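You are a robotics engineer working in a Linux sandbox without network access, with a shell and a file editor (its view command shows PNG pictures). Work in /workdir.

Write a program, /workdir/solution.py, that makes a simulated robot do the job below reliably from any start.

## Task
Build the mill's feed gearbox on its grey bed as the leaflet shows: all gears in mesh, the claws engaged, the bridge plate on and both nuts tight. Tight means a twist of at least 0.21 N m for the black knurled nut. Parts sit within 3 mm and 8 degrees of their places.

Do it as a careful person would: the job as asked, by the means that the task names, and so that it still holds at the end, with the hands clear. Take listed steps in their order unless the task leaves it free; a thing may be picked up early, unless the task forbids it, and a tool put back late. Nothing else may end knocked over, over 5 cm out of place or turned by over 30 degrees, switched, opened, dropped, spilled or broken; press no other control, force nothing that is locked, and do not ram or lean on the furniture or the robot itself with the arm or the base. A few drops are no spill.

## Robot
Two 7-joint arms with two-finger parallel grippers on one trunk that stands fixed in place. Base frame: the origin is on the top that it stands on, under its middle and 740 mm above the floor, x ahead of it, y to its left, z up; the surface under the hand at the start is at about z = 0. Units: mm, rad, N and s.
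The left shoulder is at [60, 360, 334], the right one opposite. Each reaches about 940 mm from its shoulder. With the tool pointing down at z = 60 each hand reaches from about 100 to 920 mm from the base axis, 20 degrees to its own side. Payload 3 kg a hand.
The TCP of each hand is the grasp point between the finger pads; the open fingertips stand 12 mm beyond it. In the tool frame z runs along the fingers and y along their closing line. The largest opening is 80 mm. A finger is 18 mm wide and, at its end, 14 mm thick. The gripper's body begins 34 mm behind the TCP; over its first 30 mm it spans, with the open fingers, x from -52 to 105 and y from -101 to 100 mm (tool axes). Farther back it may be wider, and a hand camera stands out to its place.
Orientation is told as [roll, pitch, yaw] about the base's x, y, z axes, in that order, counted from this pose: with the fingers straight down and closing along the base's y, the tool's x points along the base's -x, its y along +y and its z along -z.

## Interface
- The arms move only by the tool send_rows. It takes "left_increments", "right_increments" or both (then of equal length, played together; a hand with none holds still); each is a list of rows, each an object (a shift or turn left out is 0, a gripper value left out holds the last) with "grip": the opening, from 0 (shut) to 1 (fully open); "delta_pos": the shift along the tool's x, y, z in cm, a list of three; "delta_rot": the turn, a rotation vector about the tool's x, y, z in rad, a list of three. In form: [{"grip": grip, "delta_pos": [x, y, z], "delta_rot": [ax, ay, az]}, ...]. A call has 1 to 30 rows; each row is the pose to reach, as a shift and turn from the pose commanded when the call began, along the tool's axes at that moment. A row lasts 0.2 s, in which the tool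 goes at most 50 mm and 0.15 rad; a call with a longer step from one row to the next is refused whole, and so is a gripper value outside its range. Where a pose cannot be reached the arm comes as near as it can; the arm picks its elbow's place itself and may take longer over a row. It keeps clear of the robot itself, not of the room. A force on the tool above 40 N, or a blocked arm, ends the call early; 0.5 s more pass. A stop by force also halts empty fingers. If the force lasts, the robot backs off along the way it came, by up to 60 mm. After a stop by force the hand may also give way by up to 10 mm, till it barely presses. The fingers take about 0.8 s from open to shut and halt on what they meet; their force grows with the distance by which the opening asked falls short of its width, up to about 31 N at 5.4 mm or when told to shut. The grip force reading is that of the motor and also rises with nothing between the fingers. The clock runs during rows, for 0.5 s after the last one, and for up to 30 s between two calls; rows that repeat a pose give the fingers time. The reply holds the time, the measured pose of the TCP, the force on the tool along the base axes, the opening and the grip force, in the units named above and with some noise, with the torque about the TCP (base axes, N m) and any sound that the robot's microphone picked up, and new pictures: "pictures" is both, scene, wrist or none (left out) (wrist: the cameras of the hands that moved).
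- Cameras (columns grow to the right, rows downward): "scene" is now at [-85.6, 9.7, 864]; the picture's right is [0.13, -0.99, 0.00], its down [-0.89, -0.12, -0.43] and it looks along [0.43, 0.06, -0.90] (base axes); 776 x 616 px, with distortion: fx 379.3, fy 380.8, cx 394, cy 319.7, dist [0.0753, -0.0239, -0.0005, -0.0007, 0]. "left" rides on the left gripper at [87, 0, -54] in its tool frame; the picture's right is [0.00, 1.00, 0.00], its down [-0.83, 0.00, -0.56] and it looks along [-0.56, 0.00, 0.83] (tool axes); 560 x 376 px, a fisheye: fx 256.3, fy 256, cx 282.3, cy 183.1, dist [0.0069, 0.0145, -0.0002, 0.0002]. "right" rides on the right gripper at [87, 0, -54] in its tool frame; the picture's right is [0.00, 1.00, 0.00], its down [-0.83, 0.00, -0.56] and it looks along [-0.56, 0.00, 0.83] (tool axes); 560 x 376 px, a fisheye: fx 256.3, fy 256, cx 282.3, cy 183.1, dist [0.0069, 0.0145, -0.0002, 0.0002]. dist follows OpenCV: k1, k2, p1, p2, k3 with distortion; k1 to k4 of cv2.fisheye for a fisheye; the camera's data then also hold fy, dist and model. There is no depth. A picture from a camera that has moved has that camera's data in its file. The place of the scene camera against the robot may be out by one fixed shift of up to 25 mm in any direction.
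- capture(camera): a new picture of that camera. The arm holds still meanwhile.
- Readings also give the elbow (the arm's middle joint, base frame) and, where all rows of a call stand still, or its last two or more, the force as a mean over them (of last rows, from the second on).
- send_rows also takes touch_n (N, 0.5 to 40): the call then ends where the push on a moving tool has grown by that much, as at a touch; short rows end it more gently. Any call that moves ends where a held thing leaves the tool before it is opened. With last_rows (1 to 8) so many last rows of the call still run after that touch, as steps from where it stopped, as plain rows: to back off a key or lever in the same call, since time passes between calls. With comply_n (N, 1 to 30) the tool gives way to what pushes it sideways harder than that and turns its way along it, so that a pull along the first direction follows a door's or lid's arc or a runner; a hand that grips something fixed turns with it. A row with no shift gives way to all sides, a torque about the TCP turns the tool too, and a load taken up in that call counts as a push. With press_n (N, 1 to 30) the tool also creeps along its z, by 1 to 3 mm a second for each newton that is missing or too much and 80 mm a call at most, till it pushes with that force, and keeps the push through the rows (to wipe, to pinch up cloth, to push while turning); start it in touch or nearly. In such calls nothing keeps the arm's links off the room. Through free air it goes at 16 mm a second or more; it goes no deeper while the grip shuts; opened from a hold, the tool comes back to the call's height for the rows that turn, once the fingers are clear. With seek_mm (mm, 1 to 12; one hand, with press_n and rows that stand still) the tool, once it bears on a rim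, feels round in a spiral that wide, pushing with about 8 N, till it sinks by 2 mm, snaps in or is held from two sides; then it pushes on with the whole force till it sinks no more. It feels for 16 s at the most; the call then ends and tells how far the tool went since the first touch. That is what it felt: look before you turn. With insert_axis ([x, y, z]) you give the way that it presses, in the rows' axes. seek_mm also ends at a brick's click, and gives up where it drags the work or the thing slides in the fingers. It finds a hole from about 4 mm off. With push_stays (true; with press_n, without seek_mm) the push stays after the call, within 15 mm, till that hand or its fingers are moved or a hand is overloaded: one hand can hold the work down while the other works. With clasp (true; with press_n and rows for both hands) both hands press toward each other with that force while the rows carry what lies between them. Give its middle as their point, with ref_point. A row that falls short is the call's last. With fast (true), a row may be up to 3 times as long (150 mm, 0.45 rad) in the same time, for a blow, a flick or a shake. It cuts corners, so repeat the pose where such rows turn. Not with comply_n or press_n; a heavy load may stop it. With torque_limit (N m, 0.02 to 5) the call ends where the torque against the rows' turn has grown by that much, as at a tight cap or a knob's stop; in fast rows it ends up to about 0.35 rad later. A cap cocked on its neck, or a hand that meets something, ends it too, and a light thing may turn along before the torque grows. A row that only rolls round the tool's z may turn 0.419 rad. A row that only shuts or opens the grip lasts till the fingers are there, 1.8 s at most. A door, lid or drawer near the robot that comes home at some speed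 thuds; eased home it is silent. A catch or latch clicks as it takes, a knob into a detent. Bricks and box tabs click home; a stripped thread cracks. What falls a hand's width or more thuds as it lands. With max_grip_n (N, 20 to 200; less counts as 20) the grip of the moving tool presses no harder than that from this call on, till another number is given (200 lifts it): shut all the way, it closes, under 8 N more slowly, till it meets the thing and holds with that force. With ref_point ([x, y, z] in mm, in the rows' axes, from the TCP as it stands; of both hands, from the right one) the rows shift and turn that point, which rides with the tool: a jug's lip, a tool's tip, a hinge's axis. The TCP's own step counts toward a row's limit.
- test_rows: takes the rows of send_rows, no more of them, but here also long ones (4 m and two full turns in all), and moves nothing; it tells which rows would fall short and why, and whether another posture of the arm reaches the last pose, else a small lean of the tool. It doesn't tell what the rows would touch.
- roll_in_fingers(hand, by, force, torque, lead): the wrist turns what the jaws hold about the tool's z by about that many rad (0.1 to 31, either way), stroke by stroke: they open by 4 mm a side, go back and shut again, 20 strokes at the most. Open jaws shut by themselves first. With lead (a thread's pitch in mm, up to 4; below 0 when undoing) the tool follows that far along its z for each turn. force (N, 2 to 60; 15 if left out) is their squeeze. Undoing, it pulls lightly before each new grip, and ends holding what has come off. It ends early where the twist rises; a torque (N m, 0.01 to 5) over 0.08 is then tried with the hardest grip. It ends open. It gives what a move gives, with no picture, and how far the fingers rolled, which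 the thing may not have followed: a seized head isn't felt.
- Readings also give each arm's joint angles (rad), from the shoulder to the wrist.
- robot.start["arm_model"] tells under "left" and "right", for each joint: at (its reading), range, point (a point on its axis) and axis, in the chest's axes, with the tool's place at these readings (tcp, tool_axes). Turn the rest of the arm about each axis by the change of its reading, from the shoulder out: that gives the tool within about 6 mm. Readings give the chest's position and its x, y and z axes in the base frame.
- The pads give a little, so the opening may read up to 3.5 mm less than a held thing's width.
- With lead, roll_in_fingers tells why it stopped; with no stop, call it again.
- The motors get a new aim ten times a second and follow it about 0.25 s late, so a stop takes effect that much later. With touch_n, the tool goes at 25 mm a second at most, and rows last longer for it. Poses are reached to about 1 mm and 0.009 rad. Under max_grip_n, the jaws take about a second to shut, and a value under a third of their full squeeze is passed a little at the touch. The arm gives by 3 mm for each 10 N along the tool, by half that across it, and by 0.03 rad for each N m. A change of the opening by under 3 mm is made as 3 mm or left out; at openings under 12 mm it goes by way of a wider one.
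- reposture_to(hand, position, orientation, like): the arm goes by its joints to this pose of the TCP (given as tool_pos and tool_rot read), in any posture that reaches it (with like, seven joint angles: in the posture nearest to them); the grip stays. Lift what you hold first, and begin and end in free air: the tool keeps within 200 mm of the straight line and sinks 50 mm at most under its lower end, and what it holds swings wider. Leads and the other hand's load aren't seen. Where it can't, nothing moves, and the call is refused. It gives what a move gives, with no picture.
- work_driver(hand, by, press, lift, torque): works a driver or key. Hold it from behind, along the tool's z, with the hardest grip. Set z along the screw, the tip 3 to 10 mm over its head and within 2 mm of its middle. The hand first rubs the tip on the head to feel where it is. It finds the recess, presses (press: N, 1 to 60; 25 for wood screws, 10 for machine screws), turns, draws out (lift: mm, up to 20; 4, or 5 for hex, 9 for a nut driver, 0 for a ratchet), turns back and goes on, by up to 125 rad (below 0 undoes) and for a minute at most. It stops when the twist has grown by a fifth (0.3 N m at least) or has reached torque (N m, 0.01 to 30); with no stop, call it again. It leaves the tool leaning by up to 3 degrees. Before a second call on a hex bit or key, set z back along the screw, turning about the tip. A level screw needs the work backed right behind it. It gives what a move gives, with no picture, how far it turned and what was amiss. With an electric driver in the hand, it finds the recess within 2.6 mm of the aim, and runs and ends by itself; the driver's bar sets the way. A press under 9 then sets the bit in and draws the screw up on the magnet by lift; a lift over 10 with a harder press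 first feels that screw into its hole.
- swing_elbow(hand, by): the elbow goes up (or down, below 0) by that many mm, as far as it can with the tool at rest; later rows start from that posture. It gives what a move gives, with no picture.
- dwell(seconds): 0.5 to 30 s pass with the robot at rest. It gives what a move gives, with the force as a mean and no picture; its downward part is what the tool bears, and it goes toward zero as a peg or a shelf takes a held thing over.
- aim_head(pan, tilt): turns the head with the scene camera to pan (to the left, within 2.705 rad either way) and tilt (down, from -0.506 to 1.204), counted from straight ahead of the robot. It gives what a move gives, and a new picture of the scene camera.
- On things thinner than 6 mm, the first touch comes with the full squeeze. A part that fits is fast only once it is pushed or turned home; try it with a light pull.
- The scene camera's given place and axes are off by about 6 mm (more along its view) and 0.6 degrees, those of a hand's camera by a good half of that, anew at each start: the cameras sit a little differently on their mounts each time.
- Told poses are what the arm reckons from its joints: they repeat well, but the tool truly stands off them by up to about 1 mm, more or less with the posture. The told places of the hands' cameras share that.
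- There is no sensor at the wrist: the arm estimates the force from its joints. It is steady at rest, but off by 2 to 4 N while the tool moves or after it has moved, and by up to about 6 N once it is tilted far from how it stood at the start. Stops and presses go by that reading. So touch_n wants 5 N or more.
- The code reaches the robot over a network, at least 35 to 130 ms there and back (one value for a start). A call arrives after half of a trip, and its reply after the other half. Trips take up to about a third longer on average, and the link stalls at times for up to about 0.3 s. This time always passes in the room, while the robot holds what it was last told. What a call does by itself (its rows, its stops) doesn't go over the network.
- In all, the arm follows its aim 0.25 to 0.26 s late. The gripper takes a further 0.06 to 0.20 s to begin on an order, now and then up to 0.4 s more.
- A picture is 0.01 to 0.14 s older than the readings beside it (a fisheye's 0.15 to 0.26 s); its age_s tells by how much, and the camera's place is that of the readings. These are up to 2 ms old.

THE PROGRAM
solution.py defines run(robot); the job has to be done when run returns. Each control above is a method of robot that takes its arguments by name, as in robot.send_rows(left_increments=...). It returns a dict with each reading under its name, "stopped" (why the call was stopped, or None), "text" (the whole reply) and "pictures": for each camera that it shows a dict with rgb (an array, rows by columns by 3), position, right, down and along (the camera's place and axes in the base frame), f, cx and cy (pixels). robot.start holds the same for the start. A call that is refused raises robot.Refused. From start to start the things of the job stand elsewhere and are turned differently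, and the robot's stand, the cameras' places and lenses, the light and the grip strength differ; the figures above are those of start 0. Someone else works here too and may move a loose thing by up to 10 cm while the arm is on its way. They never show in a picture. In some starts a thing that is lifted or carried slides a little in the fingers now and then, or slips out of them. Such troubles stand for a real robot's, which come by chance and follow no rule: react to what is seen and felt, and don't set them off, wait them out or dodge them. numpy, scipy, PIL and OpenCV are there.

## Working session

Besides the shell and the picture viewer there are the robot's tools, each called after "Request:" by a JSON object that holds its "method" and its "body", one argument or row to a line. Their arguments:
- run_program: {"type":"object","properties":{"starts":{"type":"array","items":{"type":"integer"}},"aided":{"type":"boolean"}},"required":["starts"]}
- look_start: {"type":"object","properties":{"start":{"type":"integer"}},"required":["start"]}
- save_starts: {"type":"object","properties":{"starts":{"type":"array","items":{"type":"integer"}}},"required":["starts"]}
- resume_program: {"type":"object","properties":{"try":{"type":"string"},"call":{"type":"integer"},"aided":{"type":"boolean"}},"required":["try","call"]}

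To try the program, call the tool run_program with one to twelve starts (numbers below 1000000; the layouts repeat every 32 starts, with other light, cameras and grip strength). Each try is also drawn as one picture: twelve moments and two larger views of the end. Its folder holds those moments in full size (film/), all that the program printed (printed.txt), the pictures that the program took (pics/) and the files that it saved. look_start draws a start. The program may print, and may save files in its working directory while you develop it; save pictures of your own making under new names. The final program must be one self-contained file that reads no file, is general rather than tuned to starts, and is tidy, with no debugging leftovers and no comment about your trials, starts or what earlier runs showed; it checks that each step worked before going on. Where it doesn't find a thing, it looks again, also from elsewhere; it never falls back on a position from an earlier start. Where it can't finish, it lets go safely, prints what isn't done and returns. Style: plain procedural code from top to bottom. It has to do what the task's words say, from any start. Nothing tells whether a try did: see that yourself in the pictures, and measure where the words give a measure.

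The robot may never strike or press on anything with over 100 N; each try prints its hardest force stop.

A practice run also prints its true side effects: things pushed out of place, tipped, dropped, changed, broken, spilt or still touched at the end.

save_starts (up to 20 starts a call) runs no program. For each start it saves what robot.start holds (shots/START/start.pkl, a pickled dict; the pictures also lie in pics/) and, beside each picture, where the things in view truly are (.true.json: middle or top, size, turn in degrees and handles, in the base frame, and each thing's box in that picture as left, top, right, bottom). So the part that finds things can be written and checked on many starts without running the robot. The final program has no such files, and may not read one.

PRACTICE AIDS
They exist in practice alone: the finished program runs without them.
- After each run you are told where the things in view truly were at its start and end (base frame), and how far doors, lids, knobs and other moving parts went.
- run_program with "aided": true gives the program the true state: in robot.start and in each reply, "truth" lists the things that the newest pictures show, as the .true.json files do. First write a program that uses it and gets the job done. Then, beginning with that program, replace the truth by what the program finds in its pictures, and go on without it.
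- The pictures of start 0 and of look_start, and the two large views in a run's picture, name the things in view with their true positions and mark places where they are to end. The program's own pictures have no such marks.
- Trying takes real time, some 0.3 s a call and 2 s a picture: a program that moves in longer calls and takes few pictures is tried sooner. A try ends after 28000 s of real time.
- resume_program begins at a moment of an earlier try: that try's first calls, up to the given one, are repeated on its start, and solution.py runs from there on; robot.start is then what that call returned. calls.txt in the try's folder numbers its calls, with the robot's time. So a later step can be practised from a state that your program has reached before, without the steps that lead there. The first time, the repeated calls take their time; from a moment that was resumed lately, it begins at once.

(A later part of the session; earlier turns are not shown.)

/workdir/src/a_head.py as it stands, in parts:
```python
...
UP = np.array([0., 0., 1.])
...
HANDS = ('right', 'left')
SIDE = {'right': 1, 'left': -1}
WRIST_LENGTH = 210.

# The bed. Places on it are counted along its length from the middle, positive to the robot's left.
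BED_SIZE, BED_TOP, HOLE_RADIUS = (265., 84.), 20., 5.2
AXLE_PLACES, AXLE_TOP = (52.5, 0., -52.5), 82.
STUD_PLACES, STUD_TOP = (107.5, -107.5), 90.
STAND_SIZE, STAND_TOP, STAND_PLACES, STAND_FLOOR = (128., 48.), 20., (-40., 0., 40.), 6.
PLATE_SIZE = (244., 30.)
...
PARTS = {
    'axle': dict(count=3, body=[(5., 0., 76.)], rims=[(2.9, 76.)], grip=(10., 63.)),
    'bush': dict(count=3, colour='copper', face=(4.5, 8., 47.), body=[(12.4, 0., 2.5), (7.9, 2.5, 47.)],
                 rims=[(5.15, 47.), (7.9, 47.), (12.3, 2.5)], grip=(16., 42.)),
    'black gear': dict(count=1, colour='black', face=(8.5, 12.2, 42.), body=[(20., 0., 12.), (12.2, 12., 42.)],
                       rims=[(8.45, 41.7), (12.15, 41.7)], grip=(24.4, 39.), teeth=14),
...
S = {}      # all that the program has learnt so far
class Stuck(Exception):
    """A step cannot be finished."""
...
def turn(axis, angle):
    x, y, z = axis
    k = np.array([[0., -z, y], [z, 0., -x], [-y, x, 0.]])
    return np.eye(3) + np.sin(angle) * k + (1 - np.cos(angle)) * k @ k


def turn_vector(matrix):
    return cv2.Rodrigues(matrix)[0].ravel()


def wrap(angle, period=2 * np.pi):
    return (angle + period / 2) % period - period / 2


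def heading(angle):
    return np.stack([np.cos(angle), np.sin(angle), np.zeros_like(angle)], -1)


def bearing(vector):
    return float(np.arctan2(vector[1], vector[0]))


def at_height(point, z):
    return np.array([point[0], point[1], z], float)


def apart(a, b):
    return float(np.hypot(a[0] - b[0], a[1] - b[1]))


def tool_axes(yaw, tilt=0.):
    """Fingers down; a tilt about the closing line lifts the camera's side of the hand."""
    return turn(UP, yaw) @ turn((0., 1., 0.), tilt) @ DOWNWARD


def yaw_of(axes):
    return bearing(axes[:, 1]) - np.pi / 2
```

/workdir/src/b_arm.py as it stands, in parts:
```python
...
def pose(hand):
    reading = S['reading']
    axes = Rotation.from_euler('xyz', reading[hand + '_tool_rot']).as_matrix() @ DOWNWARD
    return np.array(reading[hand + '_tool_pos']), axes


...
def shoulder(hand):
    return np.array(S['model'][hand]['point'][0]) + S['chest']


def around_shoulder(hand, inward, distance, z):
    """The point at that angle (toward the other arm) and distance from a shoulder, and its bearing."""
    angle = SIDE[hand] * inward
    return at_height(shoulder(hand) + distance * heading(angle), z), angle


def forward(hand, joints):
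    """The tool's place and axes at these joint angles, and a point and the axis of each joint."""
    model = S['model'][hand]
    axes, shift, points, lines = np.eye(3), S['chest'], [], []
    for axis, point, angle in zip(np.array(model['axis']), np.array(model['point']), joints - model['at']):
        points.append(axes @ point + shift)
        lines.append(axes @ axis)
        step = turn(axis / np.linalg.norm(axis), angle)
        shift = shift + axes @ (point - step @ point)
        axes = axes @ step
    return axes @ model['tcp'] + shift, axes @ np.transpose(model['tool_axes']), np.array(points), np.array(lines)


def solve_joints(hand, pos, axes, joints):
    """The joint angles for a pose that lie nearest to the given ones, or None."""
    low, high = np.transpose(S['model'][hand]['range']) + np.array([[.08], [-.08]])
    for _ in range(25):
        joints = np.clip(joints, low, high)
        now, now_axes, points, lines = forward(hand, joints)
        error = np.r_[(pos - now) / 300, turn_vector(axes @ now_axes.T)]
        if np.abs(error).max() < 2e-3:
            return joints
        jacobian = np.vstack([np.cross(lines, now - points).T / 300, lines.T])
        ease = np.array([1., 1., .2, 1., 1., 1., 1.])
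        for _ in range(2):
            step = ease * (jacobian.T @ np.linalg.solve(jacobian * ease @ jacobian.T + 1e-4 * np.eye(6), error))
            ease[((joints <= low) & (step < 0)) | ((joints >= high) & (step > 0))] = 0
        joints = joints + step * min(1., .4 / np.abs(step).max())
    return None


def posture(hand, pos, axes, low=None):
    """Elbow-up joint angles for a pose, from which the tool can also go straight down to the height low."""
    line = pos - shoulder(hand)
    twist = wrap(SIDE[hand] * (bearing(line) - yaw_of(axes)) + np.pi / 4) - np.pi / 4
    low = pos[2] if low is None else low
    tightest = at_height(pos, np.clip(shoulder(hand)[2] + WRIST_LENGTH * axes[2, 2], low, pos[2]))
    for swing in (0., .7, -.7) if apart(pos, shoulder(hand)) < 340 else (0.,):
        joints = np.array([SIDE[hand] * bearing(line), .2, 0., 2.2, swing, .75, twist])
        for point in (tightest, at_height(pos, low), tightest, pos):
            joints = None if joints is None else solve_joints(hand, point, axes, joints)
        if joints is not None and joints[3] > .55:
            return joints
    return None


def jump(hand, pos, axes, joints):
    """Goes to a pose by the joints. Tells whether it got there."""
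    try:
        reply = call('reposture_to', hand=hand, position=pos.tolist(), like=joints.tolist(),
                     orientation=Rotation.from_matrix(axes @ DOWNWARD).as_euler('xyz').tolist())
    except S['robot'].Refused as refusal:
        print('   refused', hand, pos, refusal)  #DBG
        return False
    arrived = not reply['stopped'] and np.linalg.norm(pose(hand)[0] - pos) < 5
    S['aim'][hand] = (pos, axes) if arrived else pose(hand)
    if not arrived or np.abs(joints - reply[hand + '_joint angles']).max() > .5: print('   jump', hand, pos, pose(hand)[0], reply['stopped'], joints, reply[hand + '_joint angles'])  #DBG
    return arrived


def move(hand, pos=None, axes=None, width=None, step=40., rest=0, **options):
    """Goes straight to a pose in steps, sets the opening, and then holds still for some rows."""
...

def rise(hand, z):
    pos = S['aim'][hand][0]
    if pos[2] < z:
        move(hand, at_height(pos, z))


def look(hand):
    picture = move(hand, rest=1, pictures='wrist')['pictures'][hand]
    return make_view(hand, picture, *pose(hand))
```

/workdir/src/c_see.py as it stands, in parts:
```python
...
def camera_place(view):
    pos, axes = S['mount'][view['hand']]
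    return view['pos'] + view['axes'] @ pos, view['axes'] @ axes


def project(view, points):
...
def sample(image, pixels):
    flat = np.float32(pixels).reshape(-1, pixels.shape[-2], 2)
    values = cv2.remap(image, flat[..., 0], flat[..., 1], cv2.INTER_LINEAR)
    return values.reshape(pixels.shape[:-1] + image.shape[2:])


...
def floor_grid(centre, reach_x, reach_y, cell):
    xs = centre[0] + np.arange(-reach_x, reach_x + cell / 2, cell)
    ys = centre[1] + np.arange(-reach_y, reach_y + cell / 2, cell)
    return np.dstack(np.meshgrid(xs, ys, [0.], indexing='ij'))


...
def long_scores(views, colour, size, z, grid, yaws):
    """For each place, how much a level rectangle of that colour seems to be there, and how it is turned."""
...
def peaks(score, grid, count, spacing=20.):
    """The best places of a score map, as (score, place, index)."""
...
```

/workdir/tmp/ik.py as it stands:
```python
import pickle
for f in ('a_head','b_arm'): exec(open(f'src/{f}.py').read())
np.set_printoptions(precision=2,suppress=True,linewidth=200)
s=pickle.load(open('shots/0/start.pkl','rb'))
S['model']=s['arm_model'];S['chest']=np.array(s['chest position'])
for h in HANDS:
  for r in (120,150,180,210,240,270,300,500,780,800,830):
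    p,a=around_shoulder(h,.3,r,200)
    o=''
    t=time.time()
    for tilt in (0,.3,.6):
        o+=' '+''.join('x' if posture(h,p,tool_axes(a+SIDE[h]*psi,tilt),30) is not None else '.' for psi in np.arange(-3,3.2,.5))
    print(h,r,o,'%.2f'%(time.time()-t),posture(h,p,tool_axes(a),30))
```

```bash
cd /workdir; python3 - <<'EOF'
p='/workdir/src/b_arm.py'
s=open(p).read()
old=s[s.index("def posture("):s.index("def jump(")]
new='''def posture(hand, pos, axes, low=None):
    """Elbow-up joint angles for a pose from which the tool can also go straight down to the height low, or None.
    Close to the shoulder this takes the wrist folded back under the forearm."""
    angle = SIDE[hand] * bearing(pos - shoulder(hand))
    low = pos[2] if low is None else low
    tightest = np.clip(shoulder(hand)[2] + WRIST_LENGTH * axes[2, 2], low, pos[2])
    seeds = [(angle, .2, 0., 2.2, 0., .75)]
    if apart(pos, shoulder(hand)) < 320:
        seeds += [(angle - .5 * way, .2, .6 * way, 2.7, 2.7 * way, -.35) for way in (1, -1)]
    for seed in seeds:
        twist = wrap(angle - SIDE[hand] * yaw_of(axes) - seed[4] + np.pi / 4) - np.pi / 4
        joints = np.r_[seed, twist]
        for z in (tightest, low, tightest, pos[2]):
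            joints = None if joints is None else solve_joints(hand, at_height(pos, z), axes, joints)
        if joints is not None and joints[3] > .6 and (seed[4] or joints[3] < 2.94):
            return joints
    return None


'''
s=s.replace(old,new)
s=s.replace('''    picture = move(hand, rest=1, pictures='wrist')['pictures'][hand]
''','''    picture = move(hand, rest=1, pictures='wrist')['pictures'][hand]
    keep(hand, picture)  #DBG
''')
open(p,'w').write(s)
EOF
python3 tmp/ik.py
cat > src/d_fit.py <<'EOF'
# ---------------------------------------------------------------- measuring things by their edges

def best_place(score, centre, directions, reach):
    """Searches along these directions, from coarse to fine, for the place with the highest score."""
    for step in (1., .3, .1):
        count = np.ceil(np.broadcast_to(reach, len(directions)) / step)
        offsets = np.stack(np.meshgrid(*(np.arange(-n, n + 1) * step for n in count)), -1).reshape(-1, len(directions))
        places = centre + offsets @ np.array(directions)
        scores = score(places)
        centre, reach = places[scores.argmax()], step
    return centre, float(scores.max())


def steps_across(view, points, across):
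    """The change of colour from one side of these points to the other, zero where they are hidden."""
    before, after = project(view, points - across), project(view, points + across)
    change = sample(view['colours'], after) - sample(view['colours'], before)
    return change * (sample(view['open'], before) * sample(view['open'], after) > .99)[..., None]


def pixel_size(view, point):
    return np.linalg.norm(point - camera_place(view)[0]) / view['focal'][0]


def find_hole(view, near, radius, reach):
    """The middle of a dark round hole in a level face, and its contrast."""
    for margin in (.4 * radius, pixel_size(view, near)):
        def darkness(places):
            return steps_across(view, places[:, None] + radius * RING, margin * RING)[..., 0].mean(1)
        near, contrast = best_place(darkness, near, LEVEL, reach)
        reach = 1.
    return near, contrast


def edge_strength(change):
    return np.tanh(np.linalg.norm(change * np.float32([1., 1.5, 1.5]), axis=-1) / .3)


def outline_scores(view, kind, places):
    """How well the rims and the flanks of a standing part show with its foot at each of these places."""
    part, middle = PARTS[kind], places.mean(0)
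    margin = pixel_size(view, middle)
    points = [radius * RING + z * UP for radius, z in part['rims']]
    across = [RING] * len(points)
    radius, bottom, top = part['flanks']
    aside = heading(bearing(middle - camera_place(view)[0]) + np.pi / 2)
    for side in (aside, -aside):
        points.append(radius * side + np.linspace(bottom, top, 10)[:, None] * UP)
        across.append(np.tile(side, (10, 1)))
    return edge_strength(steps_across(view, places[:, None] + np.vstack(points), margin * np.vstack(across))).mean(1)


def fit_part(view, kind, near, directions, reach):
    return best_place(lambda places: outline_scores(view, kind, places), near, directions, reach)


EOF
cat > src/e_survey.py <<'EOF'
# ---------------------------------------------------------------- looking round

def on_bed(hand, along, z=0.):
    """A point over the bed's middle line, as that arm reckons it."""
    x, y, yaw = S['bed'][hand]
    return np.array([x, y, z]) + along * heading(yaw)


def look_round(hand, spots):
    for inward, distance, z, tilt in spots:
        pos, yaw = around_shoulder(hand, inward, distance, z)
        if S['bed'] and abs(pos[1] - S['bed'][hand][1]) > KIT_REACH + 100:
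            continue
        if travel(hand, pos, tool_axes(yaw, tilt)):
            S['views'].append(look(hand))


def find_bed():
    grid = floor_grid((300, 0), 300, 900, 3.)
    for shift in (0., .25):
        for hand in HANDS:
            look_round(hand, [(inward + shift, 400., 300., .45) for inward in (-.35, .15, .65, 1.15)])
        scores, yaws = long_scores(S['views'], 'bed', BED_SIZE, BED_TOP, grid, np.pi / 2 + np.arange(-.5, .51, .05))
        score, place, index = peaks(scores, grid, 1)[0]
        print('bed', score, place, yaws[index])  #DBG
        if score > .4:
            S['bed'] = {hand: np.r_[place[:2], yaws[index]] for hand in HANDS}
            return
    raise Stuck('the bed was not found')


def fit_mount(hand, views):
    """Fits how a camera really sits on its hand, and where the bed is, to the bed's holes in these views."""
    def misses(values, sightings):
        S['mount'][hand] = MOUNT[0] + values[:3], MOUNT[1] @ cv2.Rodrigues(values[3:6])[0]
        S['bed'][hand] = values[6:]
        errors = [project(view, on_bed(hand, along, BED_TOP)) - pixel for view, along, pixel in sightings]
        return np.r_[np.ravel(errors) / .3, values[:3] / 4, values[3:6] / .008]

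    values = np.r_[np.zeros(6), S['bed'][hand]]
    for reach in (14., 3.):
        sightings = []
        for view in views:
            for along in AXLE_PLACES:
                place, contrast = find_hole(view, on_bed(hand, along, BED_TOP), HOLE_RADIUS, reach)
                if contrast > .12 and sample(view['open'], project(view, place + 8 * RING)).min() > .99:
                    sightings.append((view, along, project(view, place)))
        if len(sightings) < 9:
            return False
        values = least_squares(misses, values, loss='soft_l1', x_scale='jac', args=(sightings,)).x
    errors = np.abs(misses(values, sightings)[:-6]) * .3
    print('mount', hand, len(sightings), values[:3], values[3:6] * 1000, values[6:8], round(values[8], 4), 'px', np.percentile(errors, [50, 90, 100]))  #DBG
    return np.median(errors) < .5


def calibrate(hand):
    """Looks at the bed's holes with the hand turned all ways."""
    line = on_bed(hand, 0.) - shoulder(hand)
    inward, distance = SIDE[hand] * bearing(line), np.clip(np.hypot(*line[:2]), 340, 740)
    views = []
    for shift in (0., .35):
        for twist, z in ((-1.8, 140.), (-1., 220.), (-.2, 140.), (.6, 220.), (1.3, 140.), (2.3, 220.), (3.1, 140.)):
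            pos, yaw = around_shoulder(hand, inward, distance, z)
            if travel(hand, pos, tool_axes(yaw + SIDE[hand] * (twist + shift))):
                views.append(look(hand))
        if fit_mount(hand, views):
            S['views'] += views[1::2]
            return
    raise Stuck("the bed's holes could not be measured")


def survey():
    find_bed()
    for hand in HANDS[::-1]:
        calibrate(hand)
        look_round(hand, [(inward, 540., 290., .25) for inward in (1.1, .6, .1, -.5)])
        look_round(hand, [(inward, 400., 300., .45) for inward in (-.9, -1.45)])


EOF
cat > src/f_plan.py <<'EOF'
# ---------------------------------------------------------------- keeping clear

def travel(hand, pos, axes, low=None):
    """Brings a hand to a pose high over the bench, with the other arm out of the way. Tells whether it got there."""
    joints = posture(hand, pos, axes, low)
    if joints is None:
        return False
    if S['working'] != hand:
        park(HANDS[1 - HANDS.index(hand)])
        S['working'] = hand
    rise(hand, min(pos[2], TRAVEL_HEIGHT))
    return jump(hand, pos, axes, joints)


def park(hand):
    roomy = hand == 'left' or (S['bed'] and S['bed'][hand][1] < 150)
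    pos, yaw = around_shoulder(hand, -1.4 if roomy else -.4, 450., 380.)
    rise(hand, TRAVEL_HEIGHT)
    jump(hand, pos, tool_axes(yaw), posture(hand, pos, tool_axes(yaw)))


EOF
cat > src/g_steps.py <<'EOF'
def begin(robot):
    S.clear()
    S.update(robot=robot, reading=robot.start, model=robot.start['arm_model'], chest=np.array(robot.start['chest position']),
             mount={hand: MOUNT for hand in HANDS}, mat={}, bed={}, views=[], things=[], working=None)
    S['aim'] = {hand: pose(hand) for hand in HANDS}


EOF
cat > src/y_dbg.py <<'EOF'
np.set_printoptions(precision=2, suppress=True, linewidth=200)
D = dict(n=0, tag='v', truth={})
def keep(hand, picture):
    r = S['reading']
    for t in r.get('truth') or []:
        D['truth'][(t['name'], *t['centre'][:2])] = t
    pickle.dump(dict(pic=picture, truth=r.get('truth'), pose=pose(hand), hand=hand, mount=S['mount'][hand], bed=S['bed'].get(hand), info=D.get('info'),
                     r={k: v for k, v in r.items() if k not in ('pictures', 'truth')}), open(f"v{D['n']:03d}_{D['tag']}.pkl", 'wb'))
    D['n'] += 1


EOF
cat > src/z_survey.py <<'EOF'
def run(robot):
    begin(robot)
    survey()
    pickle.dump({k: v for k, v in S.items() if k not in ('robot', 'views', 'reading')}, open('state.pkl', 'wb'))
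    print(len(S['views']), S['reading']['t'])
EOF
cat > build.py <<'EOF'
import sys,glob,re
mode=sys.argv[1]
s=''.join(open(f).read() for f in sorted(glob.glob('/workdir/src/[a-h]_*.py')))
if mode=='final':
    s=''.join(l for l in s.splitlines(True) if '#DBG' not in l).rstrip()+'\n'
else:
    s=s.rstrip()+'\n\n\n'+open('/workdir/src/y_dbg.py').read()
    if mode!='dbg': s+=open(f'/workdir/src/z_{mode}.py').read()
open('/workdir/solution.py','w').write(s)
compile(s,'solution.py','exec'); print(len(s.splitlines()),'lines')
EOF
python3 - <<'EOF'
p='/workdir/src/a_head.py'
s=open(p).read()
s=s.replace("WRIST_LENGTH = 210.\n","""WRIST_LENGTH = 210.
MOUNT = np.array([87., 0., -54.]), np.array([[0., -.827, -.5622], [1., 0., 0.], [0., -.5622, .827]])
LEVEL = np.eye(3)[:2]
RING = np.array([(np.cos(angle), np.sin(angle), 0.) for angle in np.arange(36) * np.pi / 18])
TRAVEL_HEIGHT = 200.
KIT_REACH = 440.        # the kit lies within this distance to either side of its bed
""")
open(p,'w').write(s)
EOF
python3 build.py survey; df -h /workdir | tail -1; du -sh runs
```

```text
right 120  ............. ............. ............. 0.46 None
right 150  ............. ............. ......xx..... 0.45 None
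right 180  ............. ............. ....xxxxx.... 0.52 None
right 210  ............. ............. ....xxxxx.... 0.54 None
right 240  ............. x...xxxxx...x .x.xxxxxxx.x. 0.44 None
right 270  ............. xx..xxxxx..xx .x.xxxxxxx.x. 0.38 None
right 300  xxx.xxxxxxxxx x..xxxxxxx.xx xx.xxxxxxx.xx 0.23 [ 1.24 -1.03 -1.12  2.92 -1.01  1.14  0.72]
right 500  xxxxxxxxxxxxx xxxxxxxxxxxxx .xxxxxxxxxxxx 0.08 [ 0.3   0.05  0.    2.38 -0.    0.71  0.  ]
right 780  xxxxxxxxxxxxx xxxx.....xxxx xxx.......xxx 0.11 [ 0.3   0.93 -0.    0.98 -0.    1.23  0.  ]
right 800  x.xxxxxxxxxxx xxx.......xxx xxx.......xxx 0.12 [ 0.3   1.09 -0.    0.68 -0.    1.36  0.  ]
right 830  ............. xx.........xx xxx.......xxx 0.14 None
left 120  ............. ............. ............. 0.45 None
left 150  ............. ............. .....xxx..... 0.44 None
left 180  ............. ............. ....xxxxx.... 0.52 None
left 210  ............. ............. ....xxxxx.... 0.55 None
left 240  ............. x...xxxxx...x .x.xxxxxxx.x. 0.44 None
left 270  ............. xx..xxxxx..xx .x.xxxxxxx.x. 0.38 None
left 300  xxx.xxxxxxxxx x..xxxxxxx.xx xx.xxxxxxx.xx 0.24 [ 1.22 -1.   -1.1   2.92 -0.99  1.11  0.7 ]
left 500  xxxxxxxxxxxxx xxxxxxxxxxxxx .xxxxxxxxxxxx 0.08 [ 0.3   0.05  0.    2.38 -0.    0.71  0.  ]
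left 780  xxxxxxxxxxxxx xxxx.....xxxx xxx.......xxx 0.11 [ 0.3   0.93 -0.    0.98  0.    1.23 -0.  ]
left 800  x.xxxxxxxxxxx xxx.......xxx xxx.......xxx 0.12 [ 0.3   1.09 -0.    0.68  0.    1.36 -0.  ]
left 830  ............. xx.........xx xxx.......xxx 0.14 None
535 lines
/dev/vda        252G  2.1G   80G   3% /
615M	runs
```

Request:
{"method": "run_program", "body": {
  "starts": [32,53,44],
  "aided": true
}}

```text
start 32: the program ran to its end; ended at 108 s after 67 calls; force stops 0; side effects: none; picture: runs/010_start32/film.png
truly, at the start (base frame, mm): steel axle middle [319.0, 351.0, 44.0], turned -88.0 degrees; flanged bush middle [502.0, 222.0, 24.0], turned -8.0 degrees; steel axle middle [321.0, 311.0, 44.0], turned -88.0 degrees; flanged bush middle [173.0, 123.0, 24.0], turned -66.0 degrees; steel axle middle [322.0, 271.0, 44.0], turned -88.0 degrees; flanged bush middle [94.0, 195.0, 24.0], turned 75.0 degrees; black gear middle [432.0, -227.0, 21.0], turned -122.0 degrees; steel gear middle [469.0, 13.0, 12.0], turned -164.0 degrees; brass gear middle [215.0, -275.0, 12.0], turned 147.0 degrees; short spacer middle [241.0, -96.0, 12.0], turned 103.0 degrees; cream gear middle [357.0, -55.0, 9.0], turned 50.0 degrees; blue pillar middle [417.0, 114.0, 24.0], turned -20.0 degrees; blue pillar middle [375.0, 176.0, 24.0], turned -37.0 degrees; bridge plate middle [503.0, -209.0, 5.0], turned 91.0 degrees; black knurled nut middle [372.0, -221.0, 9.0], turned 86.0 degrees; black knurled nut middle [339.0, -324.0, 9.0], turned -27.0 degrees
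truly, at the end (base frame, mm): steel axle middle [319.0, 351.0, 44.0], turned -88.0 degrees; flanged bush middle [502.0, 222.0, 24.0], turned -8.0 degrees; steel axle middle [321.0, 311.0, 44.0], turned -88.0 degrees; flanged bush middle [173.0, 123.0, 24.0], turned -66.0 degrees; steel axle middle [322.0, 271.0, 44.0], turned -88.0 degrees; flanged bush middle [94.0, 195.0, 24.0], turned 75.0 degrees; black gear middle [432.0, -227.0, 21.0], turned -122.0 degrees; steel gear middle [469.0, 13.0, 12.0], turned -164.0 degrees; brass gear middle [215.0, -275.0, 12.0], turned 147.0 degrees; short spacer middle [241.0, -96.0, 12.0], turned 103.0 degrees; cream gear middle [357.0, -55.0, 9.0], turned 50.0 degrees; blue pillar middle [417.0, 114.0, 24.0], turned -20.0 degrees; blue pillar middle [375.0, 176.0, 24.0], turned -37.0 degrees; bridge plate middle [503.0, -209.0, 5.0], turned 91.0 degrees; black knurled nut middle [372.0, -221.0, 9.0], turned 86.0 degrees; black knurled nut middle [339.0, -324.0, 9.0], turned -27.0 degrees
bed 0.6872343420982361 [264.  57.   0.] 1.5707963267948966
mount left 21 [ 4.49  2.56 -2.6 ] [-0.09  4.14  2.7 ] [267.21  57.37] 1.5664 px [0.13 0.35 0.48]
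mount right 21 [-3.32 -2.65  0.71] [-0.24 -0.65  0.6 ] [267.26  57.6 ] 1.5745 px [0.1  0.27 0.52]
20 108.4

start 53: the program crashed; ended at 74 s after 61 calls; force stops 0; side effects: none; picture: runs/010_start53/film.png
truly, at the start (base frame, mm): steel axle middle [246.0, 811.0, 44.0], turned -87.0 degrees; flanged bush middle [161.0, 703.0, 24.0], turned 12.0 degrees; steel axle middle [249.0, 771.0, 44.0], turned -87.0 degrees; flanged bush middle [127.0, 630.0, 24.0], turned -63.0 degrees; steel axle middle [251.0, 731.0, 44.0], turned -87.0 degrees; flanged bush middle [330.0, 738.0, 24.0], turned -64.0 degrees; steel gear middle [189.0, 290.0, 12.0], turned 164.0 degrees; brass gear middle [103.0, 468.0, 12.0], turned 163.0 degrees; short spacer middle [355.0, 197.0, 12.0], turned -129.0 degrees; cream gear middle [468.0, 521.0, 9.0], turned -89.0 degrees; blue pillar middle [475.0, 594.0, 24.0], turned -55.0 degrees; blue pillar middle [43.0, 745.0, 24.0], turned -152.0 degrees; bridge plate middle [362.0, 540.0, 5.0], turned -103.0 degrees; black knurled nut middle [209.0, 607.0, 9.0], turned 53.0 degrees; black knurled nut middle [403.0, 745.0, 9.0], turned 58.0 degrees; handwheel leaflet middle [631.0, -130.0, 133.0], turned -90.0 degrees
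truly, at the end (base frame, mm): steel axle middle [246.0, 811.0, 44.0], turned -87.0 degrees; flanged bush middle [161.0, 703.0, 24.0], turned 12.0 degrees; steel axle middle [249.0, 771.0, 44.0], turned -87.0 degrees; flanged bush middle [127.0, 630.0, 24.0], turned -63.0 degrees; steel axle middle [251.0, 731.0, 44.0], turned -87.0 degrees; flanged bush middle [330.0, 738.0, 24.0], turned -64.0 degrees; black gear middle [119.0, 180.0, 21.0], turned -113.0 degrees; steel gear middle [189.0, 290.0, 12.0], turned 164.0 degrees; brass gear middle [103.0, 468.0, 12.0], turned 163.0 degrees; short spacer middle [355.0, 197.0, 12.0], turned -129.0 degrees; cream gear middle [468.0, 521.0, 9.0], turned -89.0 degrees; blue pillar middle [475.0, 594.0, 24.0], turned -55.0 degrees; blue pillar middle [43.0, 745.0, 24.0], turned -152.0 degrees; bridge plate middle [362.0, 540.0, 5.0], turned -103.0 degrees; black knurled nut middle [209.0, 607.0, 9.0], turned 53.0 degrees; black knurled nut middle [403.0, 745.0, 9.0], turned 58.0 degrees
bed 0.6295040845870972 [273. 558.   0.] 1.5707963267948966
mount left 21 [ 3.97 -3.05 -0.19] [ 1.51 -0.57 -0.14] [267.01 558.65] 1.5679 px [0.17 0.57 1.06]
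   refused right [227.24 360.75 140.  ] it found no way there; nothing moved
   refused right [227.24 360.75 220.  ] it found no way there; nothing moved
   refused right [227.24 360.75 140.  ] it found no way there; nothing moved
   refused right [227.24 360.75 220.  ] it found no way there; nothing moved
   refused right [227.24 360.75 140.  ] it found no way there; nothing moved
   refused right [227.24 360.75 220.  ] it found no way there; nothing moved
   refused right [227.24 360.75 140.  ] it found no way there; nothing moved
   refused right [227.24 360.75 140.  ] it found no way there; nothing moved
   refused right [227.24 360.75 220.  ] it found no way there; nothing moved
   refused right [227.24 360.75 140.  ] it found no way there; nothing moved
   refused right [227.24 360.75 220.  ] it found no way there; nothing moved
   refused right [227.24 360.75 140.  ] it found no way there; nothing moved
   refused right [227.24 360.75 220.  ] it found no way there; nothing moved
   refused right [227.24 360.75 140.  ] it found no way there; nothing moved
Traceback (most recent call last):
  File "solution.py", line 533, in run
    survey()
    ~~~~~~^^
  File "solution.py", line 487, in survey
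    calibrate(hand)
    ~~~~~~~~~^^^^^^
  File "solution.py", line 481, in calibrate
    raise Stuck("the bed's holes could not be measured")
<run_path>.Stuck: the bed's holes could not be measured

start 44: the program ran to its end; ended at 108 s after 70 calls; force stops 0; side effects: none; picture: runs/010_start44/film.png
truly, at the start (base frame, mm): steel axle middle [263.0, 579.0, 44.0], turned -104.0 degrees; flanged bush middle [94.0, 543.0, 24.0], turned -107.0 degrees; steel axle middle [253.0, 540.0, 44.0], turned -104.0 degrees; flanged bush middle [458.0, 340.0, 24.0], turned 85.0 degrees; steel axle middle [244.0, 501.0, 44.0], turned -104.0 degrees; flanged bush middle [348.0, 641.0, 24.0], turned 150.0 degrees; black gear middle [397.0, -76.0, 21.0], turned -34.0 degrees; steel gear middle [276.0, 10.0, 12.0], turned 14.0 degrees; brass gear middle [44.0, 106.0, 12.0], turned 71.0 degrees; short spacer middle [184.0, 289.0, 12.0], turned 140.0 degrees; cream gear middle [388.0, 18.0, 9.0], turned 17.0 degrees; blue pillar middle [215.0, 377.0, 24.0], turned 112.0 degrees; blue pillar middle [341.0, 460.0, 24.0], turned 9.0 degrees; bridge plate middle [392.0, 287.0, 5.0], turned 91.0 degrees; black knurled nut middle [432.0, 484.0, 9.0], turned -70.0 degrees; black knurled nut middle [177.0, 59.0, 9.0], turned 3.0 degrees
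truly, at the end (base frame, mm): steel axle middle [263.0, 579.0, 44.0], turned -104.0 degrees; flanged bush middle [94.0, 543.0, 24.0], turned -107.0 degrees; steel axle middle [253.0, 540.0, 44.0], turned -104.0 degrees; flanged bush middle [458.0, 340.0, 24.0], turned 85.0 degrees; steel axle middle [244.0, 501.0, 44.0], turned -104.0 degrees; flanged bush middle [348.0, 641.0, 24.0], turned 150.0 degrees; black gear middle [397.0, -76.0, 21.0], turned -34.0 degrees; steel gear middle [276.0, 10.0, 12.0], turned 14.0 degrees; brass gear middle [44.0, 106.0, 12.0], turned 71.0 degrees; short spacer middle [184.0, 289.0, 12.0], turned 140.0 degrees; cream gear middle [388.0, 18.0, 9.0], turned 17.0 degrees; blue pillar middle [215.0, 377.0, 24.0], turned 112.0 degrees; blue pillar middle [341.0, 460.0, 24.0], turned 9.0 degrees; bridge plate middle [392.0, 287.0, 5.0], turned 91.0 degrees; black knurled nut middle [432.0, 484.0, 9.0], turned -70.0 degrees; black knurled nut middle [177.0, 59.0, 9.0], turned 3.0 degrees
bed 0.6888899803161621 [264. 258.   0.] 1.5707963267948966
mount left 18 [-1.82  3.04  5.21] [-5.16 -8.41 -6.28] [267.21 258.06] 1.5655 px [0.12 0.28 0.43]
   refused right [264. 258. 220.] it found no way there; nothing moved
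mount right 18 [ 3.23  1.72 -0.94] [-1.82 -5.54 -3.85] [266.72 257.04] 1.5711 px [0.1  0.23 0.6 ]
22 107.7
```

```bash
cd /workdir; cat > tmp/ik3.py <<'EOF'
import pickle
for f in ('a_head','b_arm'): exec(open(f'src/{f}.py').read())
np.set_printoptions(precision=2,suppress=True,linewidth=200)
# planar geometry of the arm: shoulder at origin
a,b=np.hypot(316,82.5),np.hypot(384,82.5)
def sol(r,z,phi):
    W=np.array([r,0,z+210.4-334])-88*heading(phi)   # phi=0 normal, pi flipped
    d=np.linalg.norm(W); c=(a*a+b*b-d*d)/(2*a*b)
    if abs(c)>1: return []
    q4=np.pi-np.arccos(c)+np.arctan(82.5/316)+np.arctan(82.5/384)
    out=[]
    h=heading(phi); n=np.cross(UP,h)
    for t in np.arange(-np.pi,np.pi,.002):
        f=np.cos(t)*(-UP)+np.sin(t)*h   # forearm axis (toward wrist), q6=t
        # elbow = W-384 f + 82.5 u, u in the plane of f and W, 
        u=W-f*(W@f); u/=np.linalg.norm(u)
        E=W-384*f-82.5*u
        out.append((np.linalg.norm(E)-a,t,*E))
    o=np.array(out); i=np.where(o[:-1,0]*o[1:,0]<0)[0]
    return [(q4,*o[k,1:]) for k in i]
for r in (290,255,224,190):
  for z in (40,100,150,200):
    s=''
    for phi in np.arange(0,3.2,.35):
        c=[x for x in sol(r,z,phi) if x[0]<3.0 and -.55<x[1]<3.1 and x[4]>0]
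        s+=(' %5.2f/%3d'%(lambda x:(x[1],x[4]))(max(c,key=lambda x:x[4]))) if c else '     .    '
    print(r,z,s)
EOF
python3 tmp/ik3.py
```

```text
290 40      .     -0.00/300  0.06/297     .         .     -0.48/246 -0.34/262 -0.30/263 -0.28/263 -0.28/263
290 100      .         .      0.50/292     .         .         .         .     -0.48/286 -0.44/291 -0.42/292
290 150      .         .      0.87/242     .         .         .         .         .         .         .    
290 200      .         .      1.14/194     .         .         .         .         .         .         .    
255 40      .         .         .      0.17/293     .     -0.29/275 -0.24/276 -0.23/274 -0.22/273 -0.22/273
255 100      .         .         .         .         .         .     -0.51/286 -0.43/297 -0.39/301 -0.38/302
255 150      .         .         .         .         .         .         .         .     -0.54/314 -0.53/316
255 200      .         .         .         .         .         .         .         .         .         .    
224 40      .         .         .         .     -0.14/294 -0.16/289 -0.16/285 -0.17/283 -0.17/281 -0.17/280
224 100      .         .         .         .         .         .     -0.45/298 -0.38/306 -0.36/308 -0.35/309
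224 150      .         .         .         .         .         .         .         .     -0.52/319 -0.51/321
224 200      .         .         .         .         .         .         .         .         .         .    
190 40      .         .         .         .         .     -0.04/298 -0.08/294 -0.10/291 -0.11/289 -0.11/288
190 100      .         .         .         .         .         .     -0.40/308 -0.34/314 -0.32/315 -0.31/316
190 150      .         .         .         .         .         .         .         .     -0.51/323 -0.49/325
190 200      .         .         .         .         .         .         .         .         .         .    
```

```bash
cd /workdir; python3 - <<'EOF'
p='/workdir/src/b_arm.py'
s=open(p).read()
old=s[s.index("def posture("):s.index("def jump(")]
new='''def leant_out(hand, pos, axes):
    """These axes with the fingers leant away from the shoulder, which a folded wrist needs higher up."""
    return turn(heading(bearing(pos - shoulder(hand)) - np.pi / 2), .25) @ axes


def is_folded(joints):
    return abs(joints[4]) > 1.9 and joints[5] < .1


def posture(hand, pos, axes, low):
    """Elbow-up joint angles and tool axes at pos from which the tool can go down to the height low, or None.
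    Close to the shoulder this takes the wrist folded back under the forearm."""
    angle = SIDE[hand] * bearing(pos - shoulder(hand))
    tightest = np.clip(shoulder(hand)[2] + WRIST_LENGTH * axes[2, 2], low, pos[2])
    seeds = [((angle, .2, 0., 2.2, 0., .75), axes)]
    if apart(pos, shoulder(hand)) < 320 and low < FOLDED_HEIGHT:
        seeds += [((angle - .5 * way, .2, .6 * way, 2.7, 2.6 * way, -.35), leant_out(hand, pos, axes)) for way in (1, -1)]
    for seed, top_axes in seeds:
        joints = np.r_[seed, wrap(angle - SIDE[hand] * yaw_of(axes) - seed[4] + np.pi / 4) - np.pi / 4]
        for z in (low, FOLDED_HEIGHT if seed[4] else tightest):
            joints = solve_joints(hand, at_height(pos, z), axes, joints)
            if joints is None or not .6 < joints[3] < 2.95 or abs(joints[6] + np.pi / 4) > 2.6:
                break
        else:
            joints = solve_joints(hand, pos, top_axes, joints)
            if joints is not None:
                return joints, top_axes
    return None


'''
s=s.replace(old,new)
s=s.replace("np.array([[.08], [-.08]])","np.array([[.04], [-.04]])")
old=s[s.index("def rise("):s.index("def look(")]
new='''def rise(hand, z):
    pos, axes = S['aim'][hand]
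    if is_folded(S['reading'][hand + '_joint angles']) and pos[2] < FOLDED_HEIGHT + 5 < z:
        move(hand, at_height(pos, FOLDED_HEIGHT))
        axes = leant_out(hand, pos, axes)
    if pos[2] < z - 1:
        move(hand, at_height(pos, z), axes)


'''
s=s.replace(old,new)
open(p,'w').write(s)
p='/workdir/src/a_head.py'
s=open(p).read()
s=s.replace("TRAVEL_HEIGHT = 200.\n","TRAVEL_HEIGHT, FOLDED_HEIGHT = 210., 145.\n")
open(p,'w').write(s)
EOF
sed -i 's/around_shoulder(h,.3,r,200)/around_shoulder(h,.3,r,210)/; s/,posture(h,p,tool_axes(a),30))/,(posture(h,p,tool_axes(a+.5),30) or [0])[0])/' tmp/ik.py; python3 tmp/ik.py | head -11
```

```text
right 120  ............. ............. ............. 0.47 0
right 150  ............. ............. ............. 0.38 0
right 180  ............. ............. ............. 0.48 0
right 210  ............. ..x.......x.. ..x..xxx..... 0.46 0
right 240  xxxxxxxx....x .xx.......x.x ..x.xxxxx.x.. 0.33 [-2.29  0.45  2.79  2.82  2.73 -0.54 -3.1 ]
right 270  xxxxxxxxxxxxx xxx..xxx..xxx .xx.xxxxx.x.. 0.26 [-2.12  0.38  2.62  2.74  2.66 -0.54 -3.05]
right 300  ............. xxx.xxxxx.xxx ..xxxxxxxxx.. 0.27 0
right 500  x..xxxxxxxxxx ..xxxxxxxxxxx ..xxxxxxxxxx. 0.07 [ 0.3   0.04  0.    2.37 -0.    0.73 -0.5 ]
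right 780  x..xxxxxxxxxx x.xx.....xxxx ..x.......xxx 0.10 [ 0.3   0.92 -0.    0.97 -0.    1.25 -0.5 ]
right 800  ............. x.x.......xxx ..x.......xxx 0.09 0
right 830  ............. x..........xx ..x.......xxx 0.14 0
```

```bash
cd /workdir; cp src/b_arm.py tmp/b_arm_numeric.py; python3 - <<'EOF'
p='/workdir/src/b_arm.py'
s=open(p).read()
old=s[s.index("def forward("):s.index("def jump(")]
new='''def arm_solutions(hand, pos, axes):
    """Sets of joint angles for a pose, over the last joint's range and both ways of the wrist, and how good each is:
    the higher the elbow the better, and far below zero where a joint is out of range. The left arm mirrors the right."""
    mirror = np.array([1., SIDE[hand], 1.])
    tool_x, tool_y, tool_z = (axes * np.outer(mirror, mirror)).T
    q7 = np.tile(np.arange(-3.3, 1.8, .1), 2)[:, None]
    crank = np.sin(q7) * tool_y - np.cos(q7) * tool_x
    wrist = (pos - shoulder(hand)) * mirror - HAND_LENGTH * tool_z - WRIST_CRANK * crank

    bends = np.linspace(3.1, .5, 60)
    along = FOREARM + UPPER_ARM * np.cos(bends) + ELBOW_CRANK * np.sin(bends)
    across = ELBOW_CRANK * (np.cos(bends) - 1) - UPPER_ARM * np.sin(bends)
    span = np.sqrt(dot(wrist, wrist))
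    q4, along, across = (np.interp(span, np.hypot(along, across), table) for table in (bends, along, across))

    ratio = along / np.hypot(dot(wrist, crank), dot(wrist, tool_z))
    way = np.repeat([-1, 1], len(q7) // 2)[:, None]
    q6 = wrap(np.arctan2(dot(wrist, crank), dot(wrist, tool_z)) + way * np.arccos(np.minimum(ratio, 1)))
    forearm = np.cos(q6) * tool_z + np.sin(q6) * crank
    fore_x = (wrist - along * forearm) / across
    upper, upper_x = np.cos(q4) * forearm - np.sin(q4) * fore_x, np.sin(q4) * forearm + np.cos(q4) * fore_x
    wrist_x = np.sin(q6) * tool_z - np.cos(q6) * crank
    q5 = np.arctan2(dot(wrist_x, np.cross(forearm, fore_x)), dot(wrist_x, fore_x))
    lean = np.where(dot(upper * (1, 1, 0), wrist) < 0, -1, 1)
    q1 = np.arctan2(lean * upper[:, 1:2], lean * upper[:, :1])
    q2 = lean * np.arccos(np.clip(upper[:, 2:], -1, 1))
    hinge = heading(q1[:, 0] + np.pi / 2)
    q3 = np.arctan2(dot(upper_x, hinge), dot(upper_x, np.cross(hinge, upper)))

    joints = np.hstack([q1, q2, q3, q4, q5, q6, q7])
    low, high = np.transpose(S['model'][hand]['range'])
    valid = ((joints > low + .035) & (joints < high - .035)).all(1) & (ratio[:, 0] < 1) & (q4[:, 0] > .62)
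    merit = UPPER_ARM * upper[:, 2] + ELBOW_CRANK * upper_x[:, 2] - 30 * np.abs(np.sin(q5[:, 0]))
    return joints, np.where(valid, merit, -1e3)


def leant_out(hand, pos, axes):
    """These axes with the fingers leant away from the shoulder, which a folded wrist needs higher up."""
    return turn(heading(bearing(pos - shoulder(hand)) - np.pi / 2), .25) @ axes


def is_folded(joints):
    return abs(joints[4]) > 1.9


def posture(hand, pos, axes, low):
    """Joint angles and tool axes at pos from which the tool can go straight down to the height low, or None.
    Close to the shoulder this takes the wrist folded back under the forearm."""
    for folded in (False, True):
        top_axes = leant_out(hand, pos, axes) if folded else axes
        joints, merit = arm_solutions(hand, pos, top_axes)
        for z in np.linspace(low, FOLDED_HEIGHT if folded else pos[2], 4):
            merit = np.minimum(merit, arm_solutions(hand, at_height(pos, z), axes)[1])
        turned = np.abs(joints[:, 4])
        merit[turned < 2.3 if folded else turned > 1.] = -1e3
        if merit.max() > 60 and (low < FOLDED_HEIGHT or not folded):
            return joints[merit.argmax()], top_axes
    return None


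'''
s=s.replace(old,new)
open(p,'w').write(s)
p='/workdir/src/a_head.py'
s=open(p).read()
s=s.replace("WRIST_LENGTH = 210.\n","UPPER_ARM, ELBOW_CRANK, FOREARM, WRIST_CRANK, HAND_LENGTH = 316., 82.5, 384., 88., 210.4\n")
s=s.replace("def wrap(","def dot(a, b):\n    return np.sum(a * b, -1, keepdims=True)\n\n\ndef wrap(")
open(p,'w').write(s)
EOF
cat >> tmp/ik.py <<'EOF'
src=open('tmp/b_arm_numeric.py').read(); exec(src[src.index('def forward('):src.index('def solve_joints(')])
for h in HANDS:
  for r,psi,t in ((500,.5,0),(224,1,0),(290,-1,0),(400,2,.5),(190,.3,.6)):
    p,a=around_shoulder(h,.3,r,210); o=posture(h,p,tool_axes(a+psi,t),30)
    if o: f=forward(h,o[0]); print(h,o[0],f[0]-p,turn_vector(f[1]@o[1].T))
EOF
python3 tmp/ik.py | cut -c1-150
```

```text
right 120  ............. ............. ............. 0.08 0
right 150  ............. ............. .....xxx..... 0.07 0
right 180  ............. ............. .....xxx..... 0.07 0
right 210  ............. ..x...x...x.. ..x.xxxxx.x.. 0.07 0
right 240  xxxxxxxxxxxxx .xx.xxxxx.xx. ..x.xxxxx.x.. 0.07 [ 0.75 -0.45 -0.29  2.81  2.81 -0.54 -3.2 ]
right 270  ............. xxx.xxxxx.xxx .xxxxxxxxxxx. 0.06 0
right 300  xxxxxxxxxxxxx xxxxxxxxxxxxx .xxxxxxxxxxx. 0.05 [-0.38 -0.79  0.81  2.94  0.69  0.94 -1.  ]
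right 500  xxxxxxxxxxxxx xxxxxxxxxxxxx xxxxxxxxxxxxx 0.04 [ 0.3   0.03  0.    2.37 -0.    0.74 -0.5 ]
right 780  ............. x.........xxx x..........xx 0.07 0
right 800  ............. x..........xx x..........xx 0.07 0
right 830  ............. ............. ............. 0.07 0
left 120  ............. ............. ............. 0.07 0
left 150  ............. ............. .....xxx..... 0.07 0
left 180  ............. ............. .....xxx..... 0.07 0
left 210  ............. ..x...x...x.. ..x.xxxxx.x.. 0.07 0
left 240  xxxxxxxxxxxxx .xx.xxxxx.xx. ..x.xxxxx.x.. 0.06 [ 0.75 -0.45 -0.29  2.81  2.81 -0.54 -2.2 ]
left 270  ............. xxx.xxxxx.xxx .xxxxxxxxxxx. 0.06 0
left 300  xxxxxxxxxxxxx xxxxxxxxxxxxx .xxxxxxxxxxx. 0.05 [-0.38 -0.79  0.81  2.94  0.69  0.94  0.  ]
left 500  xxxxxxxxxxxxx xxxxxxxxxxxxx xxxxxxxxxxxxx 0.04 [ 0.3   0.03  0.    2.37 -0.    0.74  0.5 ]
left 780  ............. x.........xxx x..........xx 0.07 0
left 800  ............. x..........xx x..........xx 0.07 0
left 830  ............. ............. ............. 0.07 0
right [ 0.3   0.03  0.    2.37 -0.    0.74 -0.5 ] [0.13 0.02 3.86] [ 0. -0.  0.]
right [-0.47 -0.93  0.92  2.96  0.83  1.05  0.4 ] [-0.07  0.08  3.47] [-0. -0.  0.]
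right [-0.32 -0.39  0.77  2.79 -0.43  0.52 -1.5 ] [-0.99  1.29  3.  ] [ 0. -0.  0.]
right [ 0.49 -0.56 -0.09  2.91 -0.15  1.38 -0.1 ] [1.55 1.01 2.88] [ 0. -0.  0.]
left [ 0.3   0.03  0.    2.37 -0.    0.74  0.5 ] [ 0.1  -0.06  3.88] [-0. -0.  0.]
left [-0.47 -0.93  0.92  2.96  0.83  1.05 -1.6 ] [-0.06 -0.03  3.5 ] [-0. -0.  0.]
left [ 0.92 -0.39 -0.77  2.79  0.43  0.52  1.5 ] [-0.15  1.59  3.11] [-0. -0.  0.]
left [ 0.11 -0.56  0.09  2.91  0.15  1.38  0.1 ] [ 1.87 -0.02  2.92] [-0. -0.  0.]
```

```bash
cd /workdir; sed -i 's/88., 210.4/88., 206.7/; s/210., 145./210., 135./' src/a_head.py; sed -i 's/merit.max() > 60/merit.max() > 0/' src/b_arm.py; sed -i 's/(120,150,180,210,240,270,300,500,780,800,830)/(116,150,180,195,210,225,240,270,285,300,320,780,800,830)/; s/for tilt in (0,.3,.6)/for tilt in (0,.3,.6,.9)/' tmp/ik.py; python3 tmp/ik.py | cut -c1-150 | head -14
```

```text
right 116  ............. ............. ............. ....xxxxx.... 0.09 0
right 150  ............. ............. .....xxx..... ....xxxxx.... 0.09 0
right 180  ............. ............. ....xxxxx.... ....xxxxx.... 0.09 0
right 195  ............. ..x.......x.. ....xxxxx.... ....xxxxx.... 0.09 0
right 210  ............. ..x.......x.. ..x.xxxxx.x.. ...xxxxxxx... 0.09 0
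right 225  xxxxxxxxxxxxx .xx..xxx..xx. ..x.xxxxx.x.. ...xxxxxxx... 0.09 [ 0.72 -0.49 -0.26  2.86  2.82 -0.53 -3.2 ]
right 240  xxxxxxxxxxxxx .xx.xxxxx.xx. ..x.xxxxx.x.. ...xxxxxxx... 0.08 [ 0.75 -0.44 -0.3   2.81  2.81 -0.52 -3.2 ]
right 270  xxxxxxxxxxxxx xxx.xxxxxxxxx .xxxxxxxxxxx. .xxxxxxxxxxx. 0.08 [ 0.85 -0.35 -0.4   2.72  2.79 -0.51 -3.2 ]
right 285  xxxxxxxxxxxxx xxxxxxxxxxxxx .xxxxxxxxxxx. .xxxxxxxxxxx. 0.07 [-0.58 -1.08  1.05  2.95  0.97  1.18 -1.2 ]
right 300  xxxxxxxxxxxxx xxxxxxxxxxxxx .xxxxxxxxxxx. .xxxxxxxxxxx. 0.07 [-0.38 -0.78  0.81  2.95  0.7   0.92 -1.  ]
right 320  xxxxxxxxxxxxx xxxxxxxxxxxxx xxxxxxxxxxxxx .xxxxxxxxxxx. 0.07 [ 0.3  -0.52 -0.    2.93 -0.    0.72 -0.5 ]
right 780  x..xxxxxxxxxx x.xx.....xxxx x.x.......xxx xxx.......xxx 0.07 [ 0.3   0.92  0.    0.97 -0.    1.25 -0.5 ]
right 800  ............. x.x.......xxx x.x.......xxx xx.........xx 0.09 0
right 830  ............. x..........xx x..........xx xx.........xx 0.09 0
```

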